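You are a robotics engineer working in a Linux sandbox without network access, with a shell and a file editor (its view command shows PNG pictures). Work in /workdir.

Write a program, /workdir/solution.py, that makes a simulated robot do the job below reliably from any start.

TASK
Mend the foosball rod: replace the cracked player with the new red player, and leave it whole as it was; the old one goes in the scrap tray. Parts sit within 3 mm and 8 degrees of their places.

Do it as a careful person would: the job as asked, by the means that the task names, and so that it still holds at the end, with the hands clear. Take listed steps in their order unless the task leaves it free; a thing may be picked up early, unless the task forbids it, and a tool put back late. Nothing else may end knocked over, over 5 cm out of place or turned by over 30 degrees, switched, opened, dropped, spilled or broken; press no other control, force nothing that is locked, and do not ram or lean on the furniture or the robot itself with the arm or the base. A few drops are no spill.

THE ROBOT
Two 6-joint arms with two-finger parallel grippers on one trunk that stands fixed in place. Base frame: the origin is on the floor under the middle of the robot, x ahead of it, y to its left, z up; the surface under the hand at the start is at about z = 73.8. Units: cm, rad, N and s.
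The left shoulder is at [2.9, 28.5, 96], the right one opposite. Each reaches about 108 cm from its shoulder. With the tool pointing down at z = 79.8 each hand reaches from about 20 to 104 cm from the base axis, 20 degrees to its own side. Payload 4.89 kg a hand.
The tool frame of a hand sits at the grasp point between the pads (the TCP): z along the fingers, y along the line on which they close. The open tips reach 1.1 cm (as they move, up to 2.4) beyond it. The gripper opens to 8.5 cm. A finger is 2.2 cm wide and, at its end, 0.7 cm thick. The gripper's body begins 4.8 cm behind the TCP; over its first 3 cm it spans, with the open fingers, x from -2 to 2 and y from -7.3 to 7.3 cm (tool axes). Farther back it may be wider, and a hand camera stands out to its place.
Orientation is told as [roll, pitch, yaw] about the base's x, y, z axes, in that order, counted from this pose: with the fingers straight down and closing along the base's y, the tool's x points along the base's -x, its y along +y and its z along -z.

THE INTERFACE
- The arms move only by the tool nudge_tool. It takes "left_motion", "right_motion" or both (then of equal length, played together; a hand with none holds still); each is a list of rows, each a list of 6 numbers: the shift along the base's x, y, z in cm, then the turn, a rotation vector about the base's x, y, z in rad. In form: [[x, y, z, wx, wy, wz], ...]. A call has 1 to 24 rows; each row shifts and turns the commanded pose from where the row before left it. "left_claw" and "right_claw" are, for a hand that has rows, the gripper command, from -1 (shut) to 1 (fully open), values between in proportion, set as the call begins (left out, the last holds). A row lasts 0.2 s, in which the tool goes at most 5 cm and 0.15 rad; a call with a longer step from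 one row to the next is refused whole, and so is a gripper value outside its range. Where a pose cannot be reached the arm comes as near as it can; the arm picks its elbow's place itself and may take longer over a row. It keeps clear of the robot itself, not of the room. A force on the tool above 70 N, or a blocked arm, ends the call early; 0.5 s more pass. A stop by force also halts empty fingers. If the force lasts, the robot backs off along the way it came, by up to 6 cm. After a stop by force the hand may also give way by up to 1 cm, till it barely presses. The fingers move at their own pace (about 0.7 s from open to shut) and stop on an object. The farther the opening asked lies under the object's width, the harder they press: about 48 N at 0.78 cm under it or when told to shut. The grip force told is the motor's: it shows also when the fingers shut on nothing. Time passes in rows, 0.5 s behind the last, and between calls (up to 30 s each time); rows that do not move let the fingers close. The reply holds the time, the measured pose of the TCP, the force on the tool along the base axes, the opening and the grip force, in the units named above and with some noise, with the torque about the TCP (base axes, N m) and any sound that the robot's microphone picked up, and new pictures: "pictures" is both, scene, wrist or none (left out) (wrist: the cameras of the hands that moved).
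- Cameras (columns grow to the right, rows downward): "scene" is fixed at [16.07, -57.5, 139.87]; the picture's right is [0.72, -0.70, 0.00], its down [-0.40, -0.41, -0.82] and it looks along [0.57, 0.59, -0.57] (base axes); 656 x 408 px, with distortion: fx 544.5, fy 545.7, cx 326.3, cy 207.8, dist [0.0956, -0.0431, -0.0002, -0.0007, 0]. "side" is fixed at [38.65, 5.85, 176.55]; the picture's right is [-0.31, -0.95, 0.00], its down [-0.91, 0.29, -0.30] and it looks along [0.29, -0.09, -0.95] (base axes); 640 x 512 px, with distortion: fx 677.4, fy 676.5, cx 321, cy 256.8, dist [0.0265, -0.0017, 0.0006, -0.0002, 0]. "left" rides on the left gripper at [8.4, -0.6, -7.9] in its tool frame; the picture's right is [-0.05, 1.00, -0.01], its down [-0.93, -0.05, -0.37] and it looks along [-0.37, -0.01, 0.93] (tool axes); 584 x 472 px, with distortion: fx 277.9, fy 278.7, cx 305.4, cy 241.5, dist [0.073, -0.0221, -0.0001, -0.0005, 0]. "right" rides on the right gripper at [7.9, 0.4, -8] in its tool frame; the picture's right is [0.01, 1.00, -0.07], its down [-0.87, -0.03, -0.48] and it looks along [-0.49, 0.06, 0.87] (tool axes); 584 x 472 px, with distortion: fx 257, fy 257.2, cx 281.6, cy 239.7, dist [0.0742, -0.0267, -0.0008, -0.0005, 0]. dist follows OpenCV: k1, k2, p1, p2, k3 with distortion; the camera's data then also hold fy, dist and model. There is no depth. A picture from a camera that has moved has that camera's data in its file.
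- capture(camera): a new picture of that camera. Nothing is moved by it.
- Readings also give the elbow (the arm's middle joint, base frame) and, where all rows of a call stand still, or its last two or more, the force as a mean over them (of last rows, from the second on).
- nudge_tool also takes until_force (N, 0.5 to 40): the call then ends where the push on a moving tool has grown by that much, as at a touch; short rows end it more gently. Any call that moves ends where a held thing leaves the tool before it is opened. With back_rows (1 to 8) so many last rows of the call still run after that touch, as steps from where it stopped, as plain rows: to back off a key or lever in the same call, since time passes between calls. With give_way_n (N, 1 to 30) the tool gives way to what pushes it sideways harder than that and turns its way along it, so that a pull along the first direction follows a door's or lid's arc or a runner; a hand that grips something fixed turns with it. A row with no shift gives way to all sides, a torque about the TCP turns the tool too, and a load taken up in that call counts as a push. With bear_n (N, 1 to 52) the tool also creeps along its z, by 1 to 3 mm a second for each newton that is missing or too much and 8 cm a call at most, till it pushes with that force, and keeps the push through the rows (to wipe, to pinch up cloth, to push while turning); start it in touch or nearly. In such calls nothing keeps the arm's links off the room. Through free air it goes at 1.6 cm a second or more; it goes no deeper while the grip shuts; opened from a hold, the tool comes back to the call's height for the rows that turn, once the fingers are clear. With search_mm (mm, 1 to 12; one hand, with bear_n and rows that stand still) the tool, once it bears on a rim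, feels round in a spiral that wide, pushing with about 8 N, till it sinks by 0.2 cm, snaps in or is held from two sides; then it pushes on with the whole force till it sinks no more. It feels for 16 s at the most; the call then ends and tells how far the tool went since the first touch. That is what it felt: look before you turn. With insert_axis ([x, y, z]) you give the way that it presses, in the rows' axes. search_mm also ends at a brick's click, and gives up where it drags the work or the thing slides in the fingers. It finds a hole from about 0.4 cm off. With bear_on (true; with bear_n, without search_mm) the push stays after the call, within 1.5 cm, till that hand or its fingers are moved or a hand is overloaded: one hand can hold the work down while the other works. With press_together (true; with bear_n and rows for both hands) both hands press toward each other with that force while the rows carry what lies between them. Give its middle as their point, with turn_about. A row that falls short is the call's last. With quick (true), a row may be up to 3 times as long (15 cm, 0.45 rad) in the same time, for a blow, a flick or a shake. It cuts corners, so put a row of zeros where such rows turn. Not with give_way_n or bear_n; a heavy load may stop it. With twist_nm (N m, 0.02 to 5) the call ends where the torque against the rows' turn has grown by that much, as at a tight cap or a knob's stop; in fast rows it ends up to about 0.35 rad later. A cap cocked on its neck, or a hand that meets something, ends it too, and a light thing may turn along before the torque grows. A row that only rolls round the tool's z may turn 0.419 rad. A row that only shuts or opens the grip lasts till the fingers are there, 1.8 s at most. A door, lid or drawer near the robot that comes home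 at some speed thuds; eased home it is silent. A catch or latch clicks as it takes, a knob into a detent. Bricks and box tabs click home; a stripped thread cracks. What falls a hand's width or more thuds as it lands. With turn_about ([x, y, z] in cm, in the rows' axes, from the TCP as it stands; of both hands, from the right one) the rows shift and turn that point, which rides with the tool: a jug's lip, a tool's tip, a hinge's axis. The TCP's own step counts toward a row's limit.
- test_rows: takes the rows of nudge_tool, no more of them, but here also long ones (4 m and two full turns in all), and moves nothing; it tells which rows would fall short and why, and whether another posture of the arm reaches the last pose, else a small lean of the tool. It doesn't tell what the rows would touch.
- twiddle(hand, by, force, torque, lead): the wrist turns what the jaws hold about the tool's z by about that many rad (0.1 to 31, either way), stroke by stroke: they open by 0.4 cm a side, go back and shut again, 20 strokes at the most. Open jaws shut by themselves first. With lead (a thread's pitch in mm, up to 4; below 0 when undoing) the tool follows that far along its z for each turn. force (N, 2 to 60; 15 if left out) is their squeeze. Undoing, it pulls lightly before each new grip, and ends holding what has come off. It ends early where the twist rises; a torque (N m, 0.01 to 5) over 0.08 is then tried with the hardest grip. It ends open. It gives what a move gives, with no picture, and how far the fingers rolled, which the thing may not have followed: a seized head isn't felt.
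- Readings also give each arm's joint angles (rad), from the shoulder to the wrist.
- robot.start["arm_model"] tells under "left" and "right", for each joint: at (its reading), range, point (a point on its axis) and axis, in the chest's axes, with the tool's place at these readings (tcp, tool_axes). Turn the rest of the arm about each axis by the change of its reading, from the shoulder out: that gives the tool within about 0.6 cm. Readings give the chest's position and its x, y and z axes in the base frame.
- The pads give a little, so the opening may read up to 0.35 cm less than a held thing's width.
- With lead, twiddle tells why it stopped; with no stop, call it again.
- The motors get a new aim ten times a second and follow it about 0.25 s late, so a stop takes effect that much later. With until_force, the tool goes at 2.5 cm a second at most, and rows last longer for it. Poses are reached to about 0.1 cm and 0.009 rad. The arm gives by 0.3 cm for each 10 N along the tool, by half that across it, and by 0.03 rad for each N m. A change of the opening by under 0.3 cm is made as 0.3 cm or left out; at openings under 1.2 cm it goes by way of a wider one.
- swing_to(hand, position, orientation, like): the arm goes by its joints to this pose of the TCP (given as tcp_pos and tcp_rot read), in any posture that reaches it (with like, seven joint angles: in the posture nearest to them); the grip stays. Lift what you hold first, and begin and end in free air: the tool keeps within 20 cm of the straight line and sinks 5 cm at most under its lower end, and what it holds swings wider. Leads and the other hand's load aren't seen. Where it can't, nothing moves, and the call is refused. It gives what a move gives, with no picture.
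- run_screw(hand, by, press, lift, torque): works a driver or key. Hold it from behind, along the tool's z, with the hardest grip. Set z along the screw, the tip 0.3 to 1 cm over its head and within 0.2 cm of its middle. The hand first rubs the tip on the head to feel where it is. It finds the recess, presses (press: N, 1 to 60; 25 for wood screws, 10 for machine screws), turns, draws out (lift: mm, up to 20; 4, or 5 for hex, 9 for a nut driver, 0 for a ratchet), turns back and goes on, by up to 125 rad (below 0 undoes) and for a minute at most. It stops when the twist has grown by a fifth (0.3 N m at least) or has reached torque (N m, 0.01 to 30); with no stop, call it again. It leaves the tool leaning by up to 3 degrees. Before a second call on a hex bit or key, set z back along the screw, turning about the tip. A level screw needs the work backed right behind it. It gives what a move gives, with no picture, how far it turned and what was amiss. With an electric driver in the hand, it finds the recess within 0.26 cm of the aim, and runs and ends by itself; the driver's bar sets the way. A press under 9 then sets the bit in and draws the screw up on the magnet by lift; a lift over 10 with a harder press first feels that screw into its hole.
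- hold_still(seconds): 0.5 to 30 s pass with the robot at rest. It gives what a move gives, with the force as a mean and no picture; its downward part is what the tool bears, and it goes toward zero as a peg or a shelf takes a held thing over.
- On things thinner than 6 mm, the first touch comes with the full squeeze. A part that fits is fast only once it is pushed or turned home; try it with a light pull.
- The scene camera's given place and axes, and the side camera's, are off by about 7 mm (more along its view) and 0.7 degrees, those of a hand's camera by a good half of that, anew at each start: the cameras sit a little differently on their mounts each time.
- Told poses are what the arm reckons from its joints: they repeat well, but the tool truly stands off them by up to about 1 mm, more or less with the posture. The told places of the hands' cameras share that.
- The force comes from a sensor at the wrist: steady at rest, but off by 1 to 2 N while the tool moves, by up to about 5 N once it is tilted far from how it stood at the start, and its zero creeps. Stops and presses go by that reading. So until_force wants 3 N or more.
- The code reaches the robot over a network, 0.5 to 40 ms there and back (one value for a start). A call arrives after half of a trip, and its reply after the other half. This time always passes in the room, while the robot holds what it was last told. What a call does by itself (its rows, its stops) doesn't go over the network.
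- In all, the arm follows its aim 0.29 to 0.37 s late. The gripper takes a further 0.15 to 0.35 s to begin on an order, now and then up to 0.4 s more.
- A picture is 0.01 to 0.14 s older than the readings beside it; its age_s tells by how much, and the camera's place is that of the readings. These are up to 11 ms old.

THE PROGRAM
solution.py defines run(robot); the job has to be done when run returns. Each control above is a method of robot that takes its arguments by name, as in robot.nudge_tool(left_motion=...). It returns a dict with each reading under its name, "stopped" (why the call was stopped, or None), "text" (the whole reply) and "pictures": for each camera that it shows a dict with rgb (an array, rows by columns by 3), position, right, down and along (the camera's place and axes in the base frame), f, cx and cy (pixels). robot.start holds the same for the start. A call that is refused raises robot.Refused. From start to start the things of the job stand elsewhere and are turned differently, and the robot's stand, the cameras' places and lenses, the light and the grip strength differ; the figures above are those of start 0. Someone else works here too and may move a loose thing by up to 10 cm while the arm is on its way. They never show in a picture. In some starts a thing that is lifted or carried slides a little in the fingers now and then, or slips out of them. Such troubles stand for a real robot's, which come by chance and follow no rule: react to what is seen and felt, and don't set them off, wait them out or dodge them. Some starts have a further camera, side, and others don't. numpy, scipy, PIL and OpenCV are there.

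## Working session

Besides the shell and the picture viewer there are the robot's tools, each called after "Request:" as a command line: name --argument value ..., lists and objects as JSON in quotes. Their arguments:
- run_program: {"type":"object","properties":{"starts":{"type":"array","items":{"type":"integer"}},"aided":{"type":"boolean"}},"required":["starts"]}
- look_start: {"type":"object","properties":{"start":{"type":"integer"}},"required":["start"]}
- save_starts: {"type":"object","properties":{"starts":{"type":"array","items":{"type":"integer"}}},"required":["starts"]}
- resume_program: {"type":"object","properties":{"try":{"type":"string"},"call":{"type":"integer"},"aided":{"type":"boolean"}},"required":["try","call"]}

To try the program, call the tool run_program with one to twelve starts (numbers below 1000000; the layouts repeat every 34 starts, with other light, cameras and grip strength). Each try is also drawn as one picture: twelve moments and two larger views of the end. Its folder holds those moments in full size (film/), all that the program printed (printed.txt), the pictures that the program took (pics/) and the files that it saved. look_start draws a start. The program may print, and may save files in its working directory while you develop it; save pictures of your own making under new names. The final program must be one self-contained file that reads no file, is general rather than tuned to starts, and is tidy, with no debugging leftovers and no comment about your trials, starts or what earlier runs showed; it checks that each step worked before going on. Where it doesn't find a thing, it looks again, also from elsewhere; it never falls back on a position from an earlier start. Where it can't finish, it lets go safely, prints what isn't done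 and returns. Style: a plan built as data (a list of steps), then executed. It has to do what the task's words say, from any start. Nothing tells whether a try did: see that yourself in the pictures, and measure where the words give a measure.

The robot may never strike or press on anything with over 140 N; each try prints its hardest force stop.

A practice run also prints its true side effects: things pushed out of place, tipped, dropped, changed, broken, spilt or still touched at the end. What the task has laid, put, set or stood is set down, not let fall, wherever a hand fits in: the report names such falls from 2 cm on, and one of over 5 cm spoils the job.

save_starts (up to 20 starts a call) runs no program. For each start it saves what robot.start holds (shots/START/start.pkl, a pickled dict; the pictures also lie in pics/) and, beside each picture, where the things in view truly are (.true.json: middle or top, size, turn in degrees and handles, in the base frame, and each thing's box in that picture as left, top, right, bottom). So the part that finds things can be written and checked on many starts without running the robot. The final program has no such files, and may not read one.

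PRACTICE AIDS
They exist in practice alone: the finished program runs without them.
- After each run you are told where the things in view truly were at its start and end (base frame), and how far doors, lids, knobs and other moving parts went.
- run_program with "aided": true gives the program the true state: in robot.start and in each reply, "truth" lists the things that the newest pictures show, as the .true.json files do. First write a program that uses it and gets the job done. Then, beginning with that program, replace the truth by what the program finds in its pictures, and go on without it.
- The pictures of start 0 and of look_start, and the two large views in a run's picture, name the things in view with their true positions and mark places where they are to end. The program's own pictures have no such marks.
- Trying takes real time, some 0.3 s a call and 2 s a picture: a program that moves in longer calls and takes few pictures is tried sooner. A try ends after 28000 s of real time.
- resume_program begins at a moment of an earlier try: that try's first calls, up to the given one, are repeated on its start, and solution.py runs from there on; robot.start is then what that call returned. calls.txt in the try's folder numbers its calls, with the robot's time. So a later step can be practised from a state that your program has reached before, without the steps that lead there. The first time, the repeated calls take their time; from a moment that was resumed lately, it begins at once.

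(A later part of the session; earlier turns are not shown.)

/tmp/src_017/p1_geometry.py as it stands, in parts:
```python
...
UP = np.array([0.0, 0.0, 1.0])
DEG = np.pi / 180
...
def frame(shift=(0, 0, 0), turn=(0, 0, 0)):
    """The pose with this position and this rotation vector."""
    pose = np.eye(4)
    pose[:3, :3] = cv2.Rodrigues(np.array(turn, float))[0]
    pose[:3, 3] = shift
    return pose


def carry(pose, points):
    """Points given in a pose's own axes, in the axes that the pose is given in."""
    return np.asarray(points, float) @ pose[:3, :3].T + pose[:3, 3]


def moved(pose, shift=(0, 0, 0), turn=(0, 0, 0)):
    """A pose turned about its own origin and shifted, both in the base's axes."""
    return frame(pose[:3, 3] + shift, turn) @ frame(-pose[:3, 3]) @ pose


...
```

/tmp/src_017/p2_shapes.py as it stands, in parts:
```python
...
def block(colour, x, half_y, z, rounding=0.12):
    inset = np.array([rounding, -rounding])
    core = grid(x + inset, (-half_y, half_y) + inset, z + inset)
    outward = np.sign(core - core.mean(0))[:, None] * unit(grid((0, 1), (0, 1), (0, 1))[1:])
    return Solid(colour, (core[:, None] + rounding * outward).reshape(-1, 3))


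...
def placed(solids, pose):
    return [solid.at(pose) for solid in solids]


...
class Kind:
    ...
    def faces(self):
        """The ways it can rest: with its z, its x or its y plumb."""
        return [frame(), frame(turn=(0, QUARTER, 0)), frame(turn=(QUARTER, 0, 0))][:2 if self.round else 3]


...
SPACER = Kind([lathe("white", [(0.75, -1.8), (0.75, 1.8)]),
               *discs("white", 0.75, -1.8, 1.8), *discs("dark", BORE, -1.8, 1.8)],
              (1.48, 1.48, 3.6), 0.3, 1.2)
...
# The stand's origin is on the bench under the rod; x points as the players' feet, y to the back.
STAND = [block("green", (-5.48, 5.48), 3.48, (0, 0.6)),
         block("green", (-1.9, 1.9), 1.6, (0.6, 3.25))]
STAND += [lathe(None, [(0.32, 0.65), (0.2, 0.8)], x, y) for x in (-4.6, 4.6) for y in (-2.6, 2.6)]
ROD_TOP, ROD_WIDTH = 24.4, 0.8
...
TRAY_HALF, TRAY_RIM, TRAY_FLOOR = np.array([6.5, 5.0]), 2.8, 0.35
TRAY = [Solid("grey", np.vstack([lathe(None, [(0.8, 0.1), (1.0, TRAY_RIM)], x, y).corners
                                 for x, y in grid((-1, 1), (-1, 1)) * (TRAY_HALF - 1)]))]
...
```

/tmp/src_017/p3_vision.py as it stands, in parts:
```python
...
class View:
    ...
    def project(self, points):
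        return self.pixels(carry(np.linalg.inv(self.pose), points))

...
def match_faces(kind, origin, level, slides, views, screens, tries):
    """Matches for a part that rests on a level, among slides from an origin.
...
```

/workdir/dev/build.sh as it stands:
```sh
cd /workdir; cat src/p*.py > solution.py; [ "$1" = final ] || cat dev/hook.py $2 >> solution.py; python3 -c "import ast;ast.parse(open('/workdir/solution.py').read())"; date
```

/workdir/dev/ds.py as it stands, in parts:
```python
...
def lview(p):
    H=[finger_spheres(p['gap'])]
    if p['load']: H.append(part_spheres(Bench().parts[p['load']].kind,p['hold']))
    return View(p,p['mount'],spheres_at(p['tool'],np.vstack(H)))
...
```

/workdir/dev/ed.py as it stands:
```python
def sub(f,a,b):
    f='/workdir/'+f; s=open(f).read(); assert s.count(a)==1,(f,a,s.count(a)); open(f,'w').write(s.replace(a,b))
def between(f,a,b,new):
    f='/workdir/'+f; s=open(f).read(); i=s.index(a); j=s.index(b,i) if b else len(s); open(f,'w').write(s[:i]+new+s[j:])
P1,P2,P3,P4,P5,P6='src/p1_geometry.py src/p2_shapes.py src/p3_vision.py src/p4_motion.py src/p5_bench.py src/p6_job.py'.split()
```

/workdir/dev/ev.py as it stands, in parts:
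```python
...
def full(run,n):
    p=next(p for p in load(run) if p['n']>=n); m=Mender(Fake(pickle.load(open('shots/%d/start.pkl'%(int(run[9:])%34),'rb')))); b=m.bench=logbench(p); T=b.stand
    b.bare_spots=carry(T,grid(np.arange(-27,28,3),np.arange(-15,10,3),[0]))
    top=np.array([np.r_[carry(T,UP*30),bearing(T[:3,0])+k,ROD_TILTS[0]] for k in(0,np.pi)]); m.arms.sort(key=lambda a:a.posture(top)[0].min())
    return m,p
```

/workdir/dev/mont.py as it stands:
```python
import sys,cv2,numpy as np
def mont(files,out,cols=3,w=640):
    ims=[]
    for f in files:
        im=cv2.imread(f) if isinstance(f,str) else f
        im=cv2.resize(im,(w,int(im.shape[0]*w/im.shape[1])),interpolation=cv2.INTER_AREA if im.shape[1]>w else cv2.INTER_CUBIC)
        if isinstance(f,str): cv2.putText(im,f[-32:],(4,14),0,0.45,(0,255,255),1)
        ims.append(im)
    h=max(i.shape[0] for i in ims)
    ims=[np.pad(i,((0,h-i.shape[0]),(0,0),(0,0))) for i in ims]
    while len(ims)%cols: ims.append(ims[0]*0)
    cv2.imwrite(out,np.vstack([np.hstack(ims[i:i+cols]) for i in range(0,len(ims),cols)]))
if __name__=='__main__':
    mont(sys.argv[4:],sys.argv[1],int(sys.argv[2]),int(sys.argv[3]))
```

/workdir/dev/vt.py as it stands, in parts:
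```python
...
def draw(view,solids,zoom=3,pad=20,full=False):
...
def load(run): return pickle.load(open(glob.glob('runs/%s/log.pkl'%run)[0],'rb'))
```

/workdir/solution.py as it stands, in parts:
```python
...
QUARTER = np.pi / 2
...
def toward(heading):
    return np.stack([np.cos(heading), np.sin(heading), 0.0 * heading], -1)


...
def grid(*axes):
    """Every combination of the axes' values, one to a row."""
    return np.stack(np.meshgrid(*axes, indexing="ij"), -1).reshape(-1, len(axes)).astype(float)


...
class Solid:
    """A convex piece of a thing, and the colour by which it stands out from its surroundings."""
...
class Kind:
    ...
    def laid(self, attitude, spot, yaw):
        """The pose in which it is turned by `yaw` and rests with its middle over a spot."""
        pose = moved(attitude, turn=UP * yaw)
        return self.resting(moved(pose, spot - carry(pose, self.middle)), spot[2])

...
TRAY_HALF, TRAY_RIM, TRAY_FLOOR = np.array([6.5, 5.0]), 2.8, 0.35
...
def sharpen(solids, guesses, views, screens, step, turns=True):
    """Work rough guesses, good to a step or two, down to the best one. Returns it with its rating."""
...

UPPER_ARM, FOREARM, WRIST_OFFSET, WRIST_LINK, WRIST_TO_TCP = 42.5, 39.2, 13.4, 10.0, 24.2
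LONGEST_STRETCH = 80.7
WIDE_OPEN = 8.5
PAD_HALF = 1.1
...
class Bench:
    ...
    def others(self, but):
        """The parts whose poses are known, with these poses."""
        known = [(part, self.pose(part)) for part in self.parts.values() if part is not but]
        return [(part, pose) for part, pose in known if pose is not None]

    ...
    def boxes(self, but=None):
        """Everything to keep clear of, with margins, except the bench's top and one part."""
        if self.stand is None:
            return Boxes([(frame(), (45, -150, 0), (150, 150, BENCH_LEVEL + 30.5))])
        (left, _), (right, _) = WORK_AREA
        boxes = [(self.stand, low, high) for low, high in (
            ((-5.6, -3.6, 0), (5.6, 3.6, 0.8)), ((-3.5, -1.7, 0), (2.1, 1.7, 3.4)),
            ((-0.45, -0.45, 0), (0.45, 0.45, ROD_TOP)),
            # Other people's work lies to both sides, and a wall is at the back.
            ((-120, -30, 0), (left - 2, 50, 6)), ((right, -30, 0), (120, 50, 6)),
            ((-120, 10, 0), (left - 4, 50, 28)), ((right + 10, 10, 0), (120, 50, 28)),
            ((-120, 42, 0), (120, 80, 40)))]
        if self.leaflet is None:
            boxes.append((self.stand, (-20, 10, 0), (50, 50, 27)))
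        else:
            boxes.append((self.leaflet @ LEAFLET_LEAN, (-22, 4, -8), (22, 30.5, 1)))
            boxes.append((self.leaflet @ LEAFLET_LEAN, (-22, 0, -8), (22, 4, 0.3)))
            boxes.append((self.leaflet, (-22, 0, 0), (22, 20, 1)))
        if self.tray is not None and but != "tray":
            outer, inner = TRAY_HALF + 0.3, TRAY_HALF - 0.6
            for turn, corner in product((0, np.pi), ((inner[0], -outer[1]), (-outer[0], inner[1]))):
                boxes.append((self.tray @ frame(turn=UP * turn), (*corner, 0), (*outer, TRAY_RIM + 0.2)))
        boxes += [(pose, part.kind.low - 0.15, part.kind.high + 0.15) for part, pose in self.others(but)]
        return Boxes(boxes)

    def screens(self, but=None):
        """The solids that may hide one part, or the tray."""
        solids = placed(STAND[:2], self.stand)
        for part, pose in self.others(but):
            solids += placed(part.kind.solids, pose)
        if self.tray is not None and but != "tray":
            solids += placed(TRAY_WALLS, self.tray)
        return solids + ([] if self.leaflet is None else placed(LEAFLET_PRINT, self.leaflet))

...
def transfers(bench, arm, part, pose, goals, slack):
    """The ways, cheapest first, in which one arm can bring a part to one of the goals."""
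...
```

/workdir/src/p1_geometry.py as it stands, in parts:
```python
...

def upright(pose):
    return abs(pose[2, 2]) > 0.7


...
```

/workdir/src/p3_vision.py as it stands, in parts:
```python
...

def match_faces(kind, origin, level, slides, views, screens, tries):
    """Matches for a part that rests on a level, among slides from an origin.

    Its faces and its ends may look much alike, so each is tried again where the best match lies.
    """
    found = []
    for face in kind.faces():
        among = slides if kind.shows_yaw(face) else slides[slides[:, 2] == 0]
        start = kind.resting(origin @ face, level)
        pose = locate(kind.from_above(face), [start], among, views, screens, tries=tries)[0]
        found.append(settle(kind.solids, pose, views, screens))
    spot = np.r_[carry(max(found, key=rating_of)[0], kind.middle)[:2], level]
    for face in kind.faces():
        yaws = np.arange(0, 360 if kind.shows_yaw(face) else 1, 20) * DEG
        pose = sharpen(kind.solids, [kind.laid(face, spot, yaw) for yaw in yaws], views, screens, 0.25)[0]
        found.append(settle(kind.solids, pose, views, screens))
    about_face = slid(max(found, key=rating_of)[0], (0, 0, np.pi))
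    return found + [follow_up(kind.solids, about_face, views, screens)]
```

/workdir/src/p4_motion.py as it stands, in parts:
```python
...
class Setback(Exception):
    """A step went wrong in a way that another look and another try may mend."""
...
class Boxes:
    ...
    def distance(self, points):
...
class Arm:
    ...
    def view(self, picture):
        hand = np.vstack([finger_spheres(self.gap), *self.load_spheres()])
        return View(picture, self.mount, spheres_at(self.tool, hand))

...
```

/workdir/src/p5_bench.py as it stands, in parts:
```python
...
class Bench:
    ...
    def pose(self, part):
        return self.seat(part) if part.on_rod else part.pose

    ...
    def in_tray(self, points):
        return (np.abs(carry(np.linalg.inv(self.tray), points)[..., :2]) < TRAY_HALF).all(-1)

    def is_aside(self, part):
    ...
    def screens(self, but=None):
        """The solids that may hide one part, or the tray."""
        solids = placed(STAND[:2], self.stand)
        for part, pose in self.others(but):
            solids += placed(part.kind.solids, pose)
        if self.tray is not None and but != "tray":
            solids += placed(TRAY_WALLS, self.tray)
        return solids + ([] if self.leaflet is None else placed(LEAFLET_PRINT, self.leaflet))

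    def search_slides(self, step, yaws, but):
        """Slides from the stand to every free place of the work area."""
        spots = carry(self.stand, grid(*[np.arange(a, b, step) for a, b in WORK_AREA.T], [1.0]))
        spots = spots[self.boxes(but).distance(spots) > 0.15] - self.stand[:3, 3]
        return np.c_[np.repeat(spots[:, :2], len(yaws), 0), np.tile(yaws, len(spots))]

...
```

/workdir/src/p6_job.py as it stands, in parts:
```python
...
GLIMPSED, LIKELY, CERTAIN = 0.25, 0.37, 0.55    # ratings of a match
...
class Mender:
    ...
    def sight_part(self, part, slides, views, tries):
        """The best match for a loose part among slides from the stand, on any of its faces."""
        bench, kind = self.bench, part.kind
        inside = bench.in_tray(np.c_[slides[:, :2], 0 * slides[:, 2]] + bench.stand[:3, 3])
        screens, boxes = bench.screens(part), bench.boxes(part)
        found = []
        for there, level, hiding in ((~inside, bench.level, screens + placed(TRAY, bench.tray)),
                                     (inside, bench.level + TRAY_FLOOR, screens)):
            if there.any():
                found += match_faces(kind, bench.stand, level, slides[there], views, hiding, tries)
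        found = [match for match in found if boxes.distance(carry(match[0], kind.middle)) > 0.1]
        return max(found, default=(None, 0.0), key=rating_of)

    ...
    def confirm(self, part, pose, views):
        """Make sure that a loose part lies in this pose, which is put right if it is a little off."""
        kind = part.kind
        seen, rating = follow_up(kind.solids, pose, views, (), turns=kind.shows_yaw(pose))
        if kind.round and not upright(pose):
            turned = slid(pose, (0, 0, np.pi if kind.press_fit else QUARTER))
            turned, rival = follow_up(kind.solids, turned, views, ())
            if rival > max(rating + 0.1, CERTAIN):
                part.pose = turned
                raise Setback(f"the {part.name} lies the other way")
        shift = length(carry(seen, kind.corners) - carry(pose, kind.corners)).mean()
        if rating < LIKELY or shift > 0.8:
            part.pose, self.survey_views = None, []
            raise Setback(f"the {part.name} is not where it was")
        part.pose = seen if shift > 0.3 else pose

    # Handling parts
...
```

```bash
cd /workdir && export OMP_NUM_THREADS=1 OPENBLAS_NUM_THREADS=1 && bash dev/build.sh >/dev/null && cat dev/vt.py | head -50; cat > dev/t4.py <<'E'
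from ev import *
ims=[]
for run,n in (('019_start3',107),('019_start17',None),('019_start13',None)):
    L=load(run)
    if n is None:
        ps=[p for p in L if p['who'].startswith('grasp')] if '17' in run else [p for p in L if p['who'].startswith('look_at')]
        p=ps[-1]
    else: p=next(p for p in L if p['n']>=n)
    print(run,p['n'],p['who'],p['target'] and (p['target'][0],p['target'][1][:3,3]), carry(np.linalg.inv(p['stand']),[t['centre'] for t in p['truth'] if t['name'] in('rubber bumper','white spacer')]))
    im=p['rgb'][...,::-1].copy()
    if p['target']:
        v=lview(p); q=v.project(p['target'][1][:3,3][None])[0]; cv2.circle(im,tuple(int(x) for x in q),25,(0,255,0),1)
    ims.append(cv2.resize(im,(438,354)))
cv2.imwrite('v/a.png',np.hstack(ims))
E
cd /workdir && python3 dev/t4.py
```

```text
import sys,glob,pickle,time; sys.path.insert(0,'dev')
import numpy as np
np.set_printoptions(precision=2,suppress=True,linewidth=200)
import os
for f in sorted(glob.glob('src/p*.py')): exec(compile(open(f).read(),f,'exec'))
from mont import mont
def tfind(truth,name): return sorted([t for t in truth if t['name']==name and 'centre' in t],key=lambda t:t['centre'][2])
def true_stand(T):
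    g=tfind(T,'black rod grip')[0]
    return frame([*g['centre'][:2],g['centre'][2]-25.15],UP*g['yaw']*DEG)
def draw(view,solids,zoom=3,pad=20,full=False):
    sk=Sketch(view,solids,view.sight()); px=view.project(sk.points)
    im=view.picture['rgb'][...,::-1]
    if full or not len(px): lo=np.array([0,0]);hi=np.array(view.size[::-1])
    else:
        c=(px.min(0)+px.max(0))/2; r=(px.max(0)-px.min(0)).max()/2+pad
        lo=np.maximum(c-r,0).astype(int);hi=(c+r).astype(int)
    im=cv2.resize(im[lo[1]:hi[1],lo[0]:hi[0]],None,fx=zoom,fy=zoom,interpolation=cv2.INTER_CUBIC)
    for p in px: cv2.circle(im,tuple(np.round((p-lo+.5)*zoom-.5).astype(int).tolist()),1,(255,255,0),-1)
    return im
def hand(p):
    P,R=p['tcp']; g=p['gap']/2
    S=np.array([(x,s*y,z,r) for s in(1,-1) for x,y,z,r in[(0,g+.5,.3,1.3),(0,g+.8,-1.5,1.5),(0,g+1.8,-3.5,2),(0,5.5,-6,2),(0,2.5,-5,2)]])
    return np.c_[S[:,:3]@R.T+P,S[:,3]]
def err(A,B,per=360): return np.r_[A[:3,3]-B[:3,3],((bearing(A[:3,0])-bearing(B[:3,0]))/DEG+per/2)%per-per/2]
def logview(p,at_load=False):
    H=[finger_spheres(p['gap'])]
    return View(p,p['mount'],spheres_at(p['tool'],np.vstack(H)))
def logbench(p):
    b=Bench(); b.stand,b.tray,b.leaflet=p['stand'],p['tray'],p['leaflet']
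    for k,(o,q) in p['parts'].items(): b.parts[k].on_rod=o; b.parts[k].pose=q
    return b
def load(run): return pickle.load(open(glob.glob('runs/%s/log.pkl'%run)[0],'rb'))
019_start3 107 grasp<take_off ('top player', array([61.36, 20.89, 75.27])) [[ 0.07 -0.1   4.33]
 [ 0.07 -0.1   9.03]
 [11.08  5.89  0.73]
 [-6.69  7.64  0.93]]
019_start17 328 grasp<take_off ('bumper', array([43.35, 45.94, 75.55])) [[  0.    -0.13   4.18]
 [  0.    -0.13   8.88]
 [  0.    -0.13  14.48]
 [-38.79  38.14   0.98]]
019_start13 325 look_at<find_part ('top player', array([64.44,  8.66, 75.45])) [[-0.   -0.12  4.25]
 [-0.   -0.12  8.95]
 [-3.31 -2.22  2.15]
 [20.02  2.41  0.85]]
```

View /workdir/v/a.png

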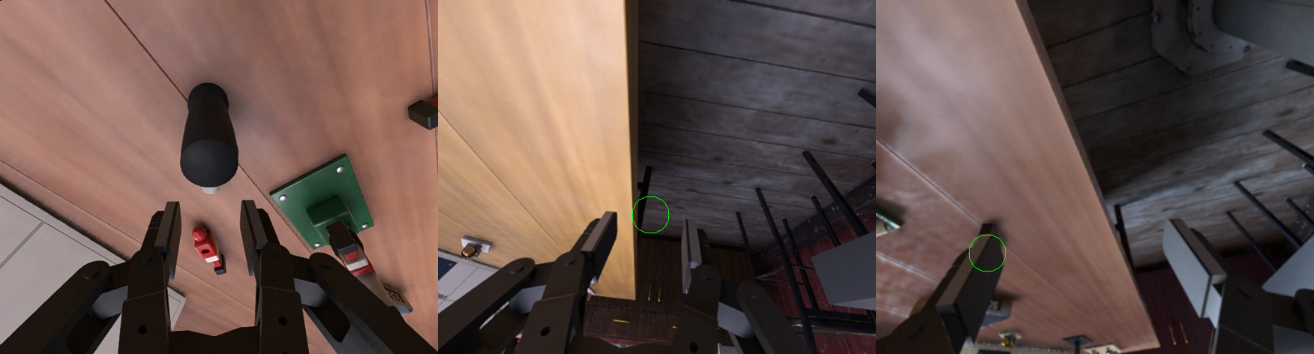

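```bash
cd /workdir && export OMP_NUM_THREADS=1 OPENBLAS_NUM_THREADS=1 && cp -r src /tmp/src_019 && python3 - <<'E'
exec(open('dev/ed.py').read())
sub(P2,'''STAND = [block("green", (-5.48, 5.48), 3.48, (0, 0.6)),
         block("green", (-1.9, 1.9), 1.6, (0.6, 3.25))]
''','''PLATE_HALF, PLATE_TOP = np.array([5.48, 3.48]), 0.6
STAND = [block("green", (-PLATE_HALF[0], PLATE_HALF[0]), PLATE_HALF[1], (0, PLATE_TOP)),
         block("green", (-1.9, 1.9), 1.6, (PLATE_TOP, 3.25))]
''')
sub(P1,'''def upright(pose):''','''def within(pose, half_size, points):
    """Whether points lie over or under the rectangle round a pose's origin."""
    return (np.abs(carry(np.linalg.inv(pose), points)[..., :2]) < half_size).all(-1)


def upright(pose):''')
sub(P5,'''        return (np.abs(carry(np.linalg.inv(self.tray), points)[..., :2]) < TRAY_HALF).all(-1)
''','''        return within(self.tray, TRAY_HALF, points)
''')
sub(P5,'''        """The solids that may hide one part, or the tray."""
''','''        """The solids that may hide one part, or the tray; the stand's plate comes first."""
''')
sub(P5,'''    def search_slides(self''','''    def hides(self, part, pose, view):
        """Whether something stands between a camera and a part at this pose."""
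        line = np.linspace(carry(pose, part.kind.middle), view.pose[:3, 3], 40)
        return self.boxes(part).distance(line).min() < 0.4

    def search_slides(self''')
between(P6,'''        inside = bench.in_tray(np.c_[slides''','''        found = [match for match in found if boxes''','''        spots = np.c_[slides[:, :2], 0 * slides[:, 2]] + bench.stand[:3, 3]
        in_tray, on_plate = bench.in_tray(spots), within(bench.stand, PLATE_HALF, spots)
        screens, boxes = bench.screens(part), bench.boxes(part)
        found = []
        for there, height, hiding in ((~in_tray & ~on_plate, 0, screens + placed(TRAY, bench.tray)),
                                      (in_tray, TRAY_FLOOR, screens), (on_plate, PLATE_TOP, screens[1:])):
            if there.any():
                origin = moved(bench.stand, UP * height)
                found += match_faces(kind, origin, slides[there], views, hiding, tries)
''')
sub(P3,'''def match_faces(kind, origin, level, slides, views, screens, tries):
    """Matches for a part that rests on a level, among slides from an origin.
''','''def match_faces(kind, origin, slides, views, screens, tries):
    """Matches for a part that rests on the level of an origin, among slides from there.
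''')
sub(P3,'''    found = []
    for face in kind.faces():
        among''','''    level, found = origin[2, 3], []
    for face in kind.faces():
        among''')
sub(P6,'''        if rating < LIKELY or shift > 0.8:
            part.pose, self.survey_views = None, []
            raise Setback(f"the {part.name} is not where it was")
        part.pose = seen if shift > 0.3 else pose
''','''        if rating > LIKELY and shift < 0.8:
            part.pose = seen if shift > 0.3 else pose
        elif rating < CERTAIN and all(self.bench.hides(part, pose, view) for view in views):
            part.pose = pose     # the jaws will tell
        else:
            part.pose, self.survey_views = None, []
            raise Setback(f"the {part.name} is not where it was")
''')
E
cat > dev/t4.py <<'E'
from ev import *
run='019_start13'; L=load(run)
n0=[int(l.split()[0][1:]) for l in open('runs/%s/printed.txt'%run).read().split('DROP spacer')[1].split('\n') if l.startswith('  #')][0]
ps=[p for p in L if p['n']>n0][:26]
m,p=full(run,ps[3]['n']); b=m.bench; part=b.parts['spacer']; part.pose=None
tc=[t for t in p['truth'] if t['name']=='white spacer']; print([(t['centre'],t['tilt']) for t in tc])
sl=b.search_slides(0.6,np.arange(0,360,20)*DEG,part); S=np.linalg.inv(b.stand)
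c=carry(b.stand,[-3.31,-2.22,2.15]); ims=[]
for q in ps[:16]:
    v=lview(q); ims.append(cv2.resize(draw(v,placed(SPACER.solids,frame(c)),3,30),(160,160)))
mont(ims,'v/a.png',8,160)
for i in range(0,16,2):
    vs=[lview(q) for q in ps[i:i+2]]; pose,r=m.sight_part(part,sl,vs,8); print(ps[i]['who'][:20],carry(S,pose[:3,3]),upright(pose),'%.2f'%r)
E
python3 dev/t4.py
```

```text
[([73.9, -3.7, 83.4], 0), ([71.5, -0.6, 76.6], 123)]
look_from<overviews< [-3.45 -2.05  1.35] False 0.61
look_at<find_part [-25.32 -26.03   0.75] False 0.53
look_at<find_part [3.34 3.63 1.35] False 0.48
look_from<overviews< [-3.4  -2.05  1.35] False 0.63
look_from<overviews< [-3.53 -2.37  1.35] False 0.73
look_at<overviews<fi [-3.95 -2.05  1.35] False 0.62
look_at<overviews<fi [-3.4  -2.39  1.35] False 0.58
look_at<find_part [-31.22  17.35   0.75] False 0.49
```

View /workdir/v/a.png

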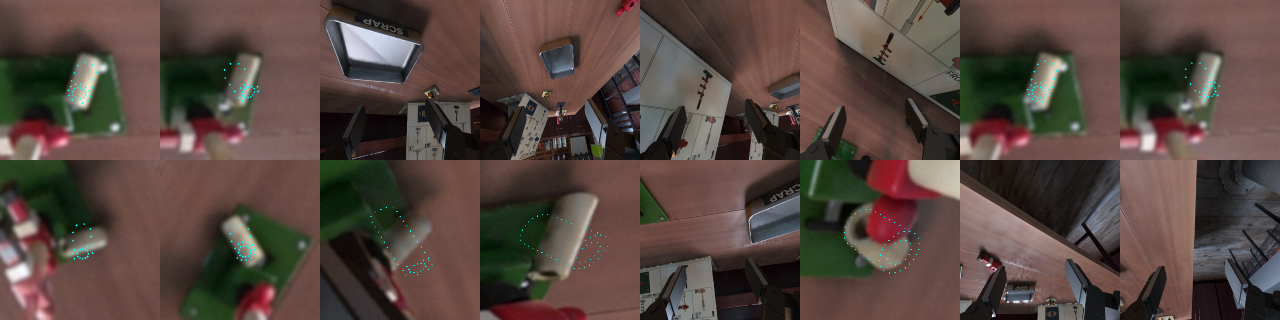

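```bash
cd /workdir && export OMP_NUM_THREADS=1 OPENBLAS_NUM_THREADS=1 && time timeout 570 python3 dev/ev.py over bumper,spacer,grip 2>&1 | tail -20
```

```text
bumper  side   7 true [0.79 0.8  0.84 0.86] med 0.86 off 0 wrong 0 false med 0.45 [0.45 0.46 0.47 0.52]
bumper  up    23 true [0.82 0.84 0.89 0.9 ] med 0.94 off 0 wrong 0 false med 0.44 [0.49 0.49 0.53 0.54]
grip    side  17 true [0.51 0.61 0.73 0.75] med 0.78 off 0 wrong 0 false med 0.36 [0.42 0.42 0.43 0.44]
grip    up    21 true [0.72 0.77 0.78 0.8 ] med 0.83 off 0 wrong 0 false med 0.33 [0.4  0.44 0.47 0.49]
spacer  side  11 true [0.48 0.69 0.72 0.78] med 0.79 off 0 wrong 0 false med 0.56 [0.59 0.59 0.63 0.77]
spacer  up    17 true [0.34 0.44 0.59 0.69] med 0.73 off 0 wrong 4 false med 0.55 [0.62 0.63 0.65 0.71]
('spacer', 'up') 07/22#81 None [33.3 -1. ] 0.48/0.70
('spacer', 'up') 07/26#88 None [31. -1.] 0.65/0.34
('spacer', 'up') 11/40#75 None [11.2 -1. ] 0.51/0.59
('spacer', 'up') 11/43#78 None [ 8.4 -1. ] 0.71/0.44
real	3m31.345s
user	6m44.697s
sys	0m10.863s
```

View /workdir/v/a.png

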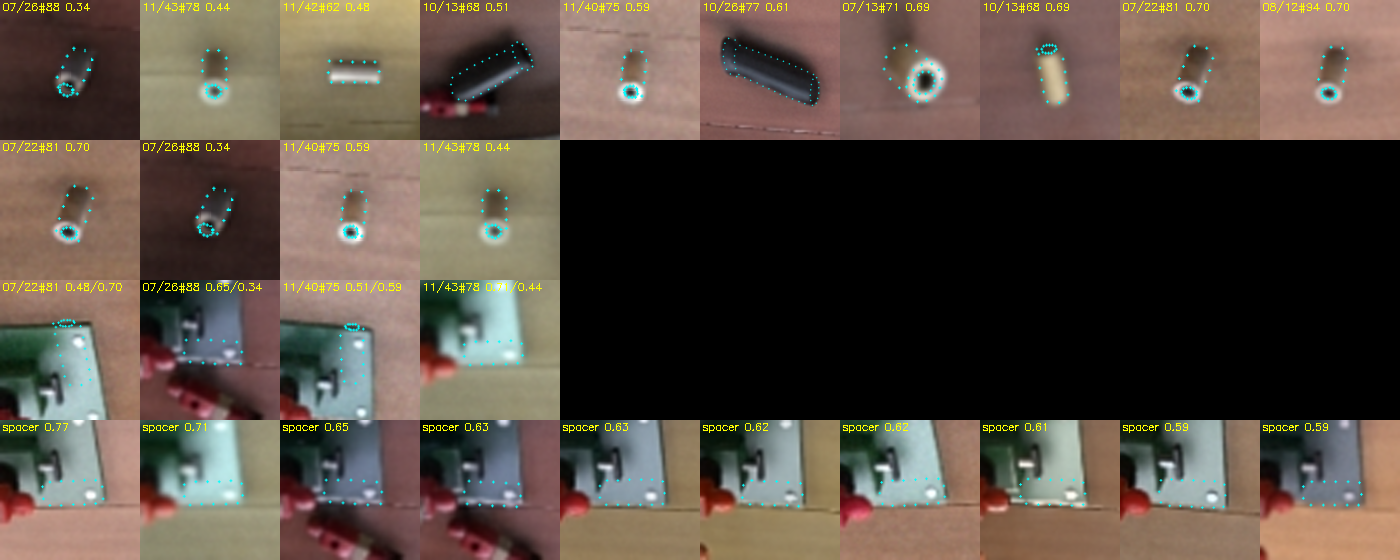

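```bash
cd /workdir && cp /tmp/src_019/p*.py src/ && python3 - <<'E'
exec(open('dev/ed.py').read())
sub(P5,'''    def search_slides(self''','''    def hides(self, part, pose, view):
        """Whether something stands between a camera and a part at this pose."""
        line = np.linspace(carry(pose, part.kind.middle), view.pose[:3, 3], 40)
        return self.boxes(part).distance(line).min() < 0.4

    def search_slides(self''')
sub(P6,'''        if rating < LIKELY or shift > 0.8:
            part.pose, self.survey_views = None, []
            raise Setback(f"the {part.name} is not where it was")
        part.pose = seen if shift > 0.3 else pose
''','''        if rating > LIKELY and shift < 0.8:
            part.pose = seen if shift > 0.3 else pose
        elif rating < CERTAIN and all(self.bench.hides(part, pose, view) for view in views):
            part.pose = pose     # the jaws will tell
        else:
            part.pose, self.survey_views = None, []
            raise Setback(f"the {part.name} is not where it was")
''')
E
grep -h "setback" runs/01[4-8]_*/printed.txt | sort | uniq -c | sort -rn | head -30; echo; grep -h "setback" runs/01[78]_*/printed.txt | sort | uniq -c | sort -rn
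```

```text
      5 setback: the bumper slipped out of the fingers
      4 setback: the new player slipped out of the fingers
      3 setback: there is no clear way for the hand
      3 setback: the grip slipped out of the fingers
      3 setback: the cracked player slipped out of the fingers
      2 setback: the top player slipped out of the fingers
      2 setback: a player stood askew
      1 setback: the top player is not where it was
      1 setback: the new player is not where it was
      1 setback: the jaws did not close on the grip
      1 setback: the jaws did not close on the bumper
      1 setback: the cracked player is not where it was
      1 setback: the bumper is not where it was
      1 setback: the bumper did not come to rest on its seat
      1 setback: something lies under the spacer
      1 setback: something lies under the cracked player

      5 setback: the bumper slipped out of the fingers
      4 setback: the new player slipped out of the fingers
      3 setback: the grip slipped out of the fingers
      3 setback: the cracked player slipped out of the fingers
      2 setback: the top player slipped out of the fingers
      2 setback: a player stood askew
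      1 setback: the top player is not where it was
      1 setback: the new player is not where it was
      1 setback: the jaws did not close on the grip
      1 setback: the jaws did not close on the bumper
      1 setback: the bumper is not where it was
      1 setback: the bumper did not come to rest on its seat
      1 setback: something lies under the spacer
```

```bash
cd /workdir && export OMP_NUM_THREADS=1 && cat > dev/t4.py <<'E'
from ev import *
import re
for f in sorted(glob.glob('runs/0*/printed.txt')):
    run=f.split('/')[1]; txt=open(f).read().split('\n')
    if run[:3]<'006' or not os.path.exists('runs/%s/log.pkl'%run): continue
    idx=[i for i,l in enumerate(txt) if 'bumper slipped' in l]
    if not idx: continue
    L=load(run)
    for i in idx:
        prev=[l for l in txt[:i] if l.startswith('  #')][-1]; n=int(prev.split()[0][1:])
        pos=np.array(eval(re.search(r'(\[[-\d., ]+\]) F',prev).group(1)))
        after=[p for p in L if p['n']>n]
        if not after: continue
        S=np.linalg.inv(after[0]['stand'])
        end=next((carry(S,p['parts']['bumper'][1][:3,3]) for p in after if p['parts']['bumper'][1] is not None),None)
        print(run,n,prev.split()[3][:30],carry(S,pos).round(),None if end is None else end.round(1))
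E
python3 dev/t4.py
```

```text
010_start12 34 follow<go<convey [21.  2. 29.] None
017_start103 33 shift<lift [ 1.  0. 29.] [-12.    3.1   0.9]
017_start123 131 follow<go<convey [10. -0.  7.] [12.7 -0.2  1.1]
018_start121 36 follow<go<convey [21.  2.  8.] [22.1  2.3  0.9]
018_start134 37 follow<go<convey [-12.  -1.   7.] [-6.4 -9.8  0.9]
018_start134 143 follow<go<convey [-4. -7. 30.] [-14.3  18.4   0.9]
019_start0 97 follow<go<convey [ 5. -0. 30.] None
019_start13 43 follow<go<convey [23.  2.  7.] [20.1  2.4  0.9]
019_start17 68 follow<go<convey [-7.  6. 26.] [-32.  -26.3   1.1]
019_start22 41 shift<lift [ 1. -0. 30.] [-11.9   6.1   0.9]
019_start22 223 follow<go<convey [-12.   5.  30.] [14.6  5.9  1.1]
019_start26 65 follow<go<convey [15.  2.  7.] [15.1  3.1  0.9]
019_start29 44 follow<go<convey [ 9.  8. 29.] [13.4  3.   1.1]
019_start3 37 follow<go<convey [-7.  5. 10.] [-6.8  7.6  0.9]
019_start7 71 follow<go<convey [16.  2. 29.] [17.6  7.6  1.1]
019_start7 316 follow<go<convey [-0. -0. 29.] None
```

```bash
cd /workdir && python3 - <<'E'
exec(open('dev/ed.py').read())
sub(P6,'''            part.pose = pose     # the jaws will tell
''','''            part.pose = pose     # these views can't tell; the next grasp will
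''')
E
bash dev/build.sh final; python3 -m pyflakes solution.py 2>&1 | head; awk 'length>104{print FILENAME": "FNR": "length}' solution.py; python3 - <<'E'
import ast,re,collections
s=open('/workdir/solution.py').read(); t=ast.parse(s)
names=set()
for n in ast.walk(t):
    if isinstance(n,(ast.FunctionDef,ast.ClassDef)): names.add(n.name)
    if isinstance(n,(ast.Import,ast.ImportFrom)): names|={a.asname or a.name for a in n.names}
    if isinstance(n,ast.Attribute) and isinstance(n.ctx,ast.Store): names.add(n.attr)
for n in t.body:
    if isinstance(n,ast.Assign):
        names|={x.id for tg in n.targets for x in ast.walk(tg) if isinstance(x,ast.Name)}
loads=collections.Counter([n.id for n in ast.walk(t) if isinstance(n,ast.Name) and isinstance(n.ctx,ast.Load)]+[n.attr for n in ast.walk(t) if isinstance(n,ast.Attribute) and isinstance(n.ctx,ast.Load)])
print('unused',[n for n in names if not loads[n]])
for f in ast.walk(t):
    if isinstance(f,ast.FunctionDef):
        L={n.id for n in ast.walk(f) if isinstance(n,ast.Name) and isinstance(n.ctx,ast.Load)}
        S={n.id for n in ast.walk(f) if isinstance(n,ast.Name) and isinstance(n.ctx,ast.Store)}|{a.arg for a in f.args.args}
        u=[x for x in S-L if not x.startswith('_') and x!='self']
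        if u: print(f.name,u)
print(re.findall(r'.*(?:open\(|pickle|truth|debug|trial run|start \d).*',s))
E
wc -l solution.py
```

```text
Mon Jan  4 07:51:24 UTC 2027
python3.13: No module named pyflakes
solution.py: 169: 107
solution.py: 200: 105
solution.py: 557: 106
solution.py: 911: 105
solution.py: 912: 105
solution.py: 1104: 107
solution.py: 1180: 106
unused ['FOREARM', 'UPPER_ARM', '__init__', 'run', '__post_init__']
[]
1659 solution.py
```

```bash
cd /workdir && python3 - <<'E'
exec(open('dev/ed.py').read())
sub(P4,'''UPPER_ARM, FOREARM, WRIST_OFFSET, WRIST_LINK, WRIST_TO_TCP = 42.5, 39.2, 13.4, 10.0, 24.2
LONGEST_STRETCH = 80.7
''','''WRIST_OFFSET, WRIST_LINK, WRIST_TO_TCP = 13.4, 10.0, 24.2
LONGEST_STRETCH = 80.7                                        # from the shoulder to the wrist
''')
E
bash dev/build.sh final; for n in 169 200 557 911 912 1104 1180; do sed -n ${n}p solution.py; done
```

```text
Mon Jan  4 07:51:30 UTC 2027
        return [frame(), frame(turn=(0, QUARTER, 0)), frame(turn=(QUARTER, 0, 0))][:2 if self.round else 3]
TRAY_WALLS = [Solid(None, side * grid(x, y, (TRAY_FLOOR, TRAY_RIM))) for side in ((1, 1, 1), (-1, -1, 1))
        pose = sharpen(kind.solids, [kind.laid(face, spot, yaw) for yaw in yaws], views, screens, 0.25)[0]
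                boxes.append((self.tray @ frame(turn=UP * turn), (*corner, 0), (*outer, TRAY_RIM + 0.2)))
        boxes += [(pose, part.kind.low - 0.15, part.kind.high + 0.15) for part, pose in self.others(but)]
        return next((way for arm in arms for way in transfers(bench, arm, part, pose, goals, slack)), None)
            offset = UP * over - short * toward(heading) + arm.mirror * beside * toward(heading + QUARTER)
```

```bash
cd /workdir && python3 - <<'E'
exec(open('dev/ed.py').read())
sub(P2,'''        return [frame(), frame(turn=(0, QUARTER, 0)), frame(turn=(QUARTER, 0, 0))][:2 if self.round else 3]
''','''        faces = [frame(), frame(turn=(0, QUARTER, 0)), frame(turn=(QUARTER, 0, 0))]
        return faces[:2] if self.round else faces
''')
sub(P2,'''TRAY_WALLS = [Solid(None, side * grid(x, y, (TRAY_FLOOR, TRAY_RIM))) for side in ((1, 1, 1), (-1, -1, 1))
''','''TRAY_WALLS = [Solid(None, side * grid(x, y, (TRAY_FLOOR, TRAY_RIM)))
              for side in ((1, 1, 1), (-1, -1, 1))
''')
sub(P3,'''        pose = sharpen(kind.solids, [kind.laid(face, spot, yaw) for yaw in yaws], views, screens, 0.25)[0]
''','''        guesses = [kind.laid(face, spot, yaw) for yaw in yaws]
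        pose = sharpen(kind.solids, guesses, views, screens, 0.25)[0]
''')
sub(P5,'''            outer, inner = TRAY_HALF + 0.3, TRAY_HALF - 0.6
''','''            outer, inner, rim = TRAY_HALF + 0.3, TRAY_HALF - 0.6, TRAY_RIM + 0.2
''')
sub(P5,"(*outer, TRAY_RIM + 0.2)))","(*outer, rim)))")
sub(P5,'''        boxes += [(pose, part.kind.low - 0.15, part.kind.high + 0.15) for part, pose in self.others(but)]
''','''        for part, pose in self.others(but):
            boxes.append((pose, part.kind.low - 0.15, part.kind.high + 0.15))
''')
sub(P5,'''        return next((way for arm in arms for way in transfers(bench, arm, part, pose, goals, slack)), None)
''','''        ways = (way for arm in arms for way in transfers(bench, arm, part, pose, goals, slack))
        return next(ways, None)
''')
sub(P6,'''            offset = UP * over - short * toward(heading) + arm.mirror * beside * toward(heading + QUARTER)
''','''            ahead, aside = toward(heading), arm.mirror * toward(heading + QUARTER)
            offset = over * UP - short * ahead + beside * aside
''')
E
bash dev/build.sh final; awk 'length>104{print FNR": "length}' solution.py; python3 -c "import solution; print(len(solution.PLAN))"; tail -15 solution.py; rm -rf __pycache__; cp solution.py /tmp/final_a.py
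```

```text
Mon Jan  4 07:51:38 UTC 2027
16
    ("take the hands away", Mender.clear_hands),
]


def run(robot):
    mender = Mender(robot)
    for number, (label, *step) in enumerate(PLAN):
        try:
            mender.carry_out(*step)
        except GiveUp as reason:
            mender.break_off()
            print(f"could not {label}: {reason}")
            print("not done:", "; ".join(left[0] for left in PLAN[number:]))
            return
        print("done:", label)
```

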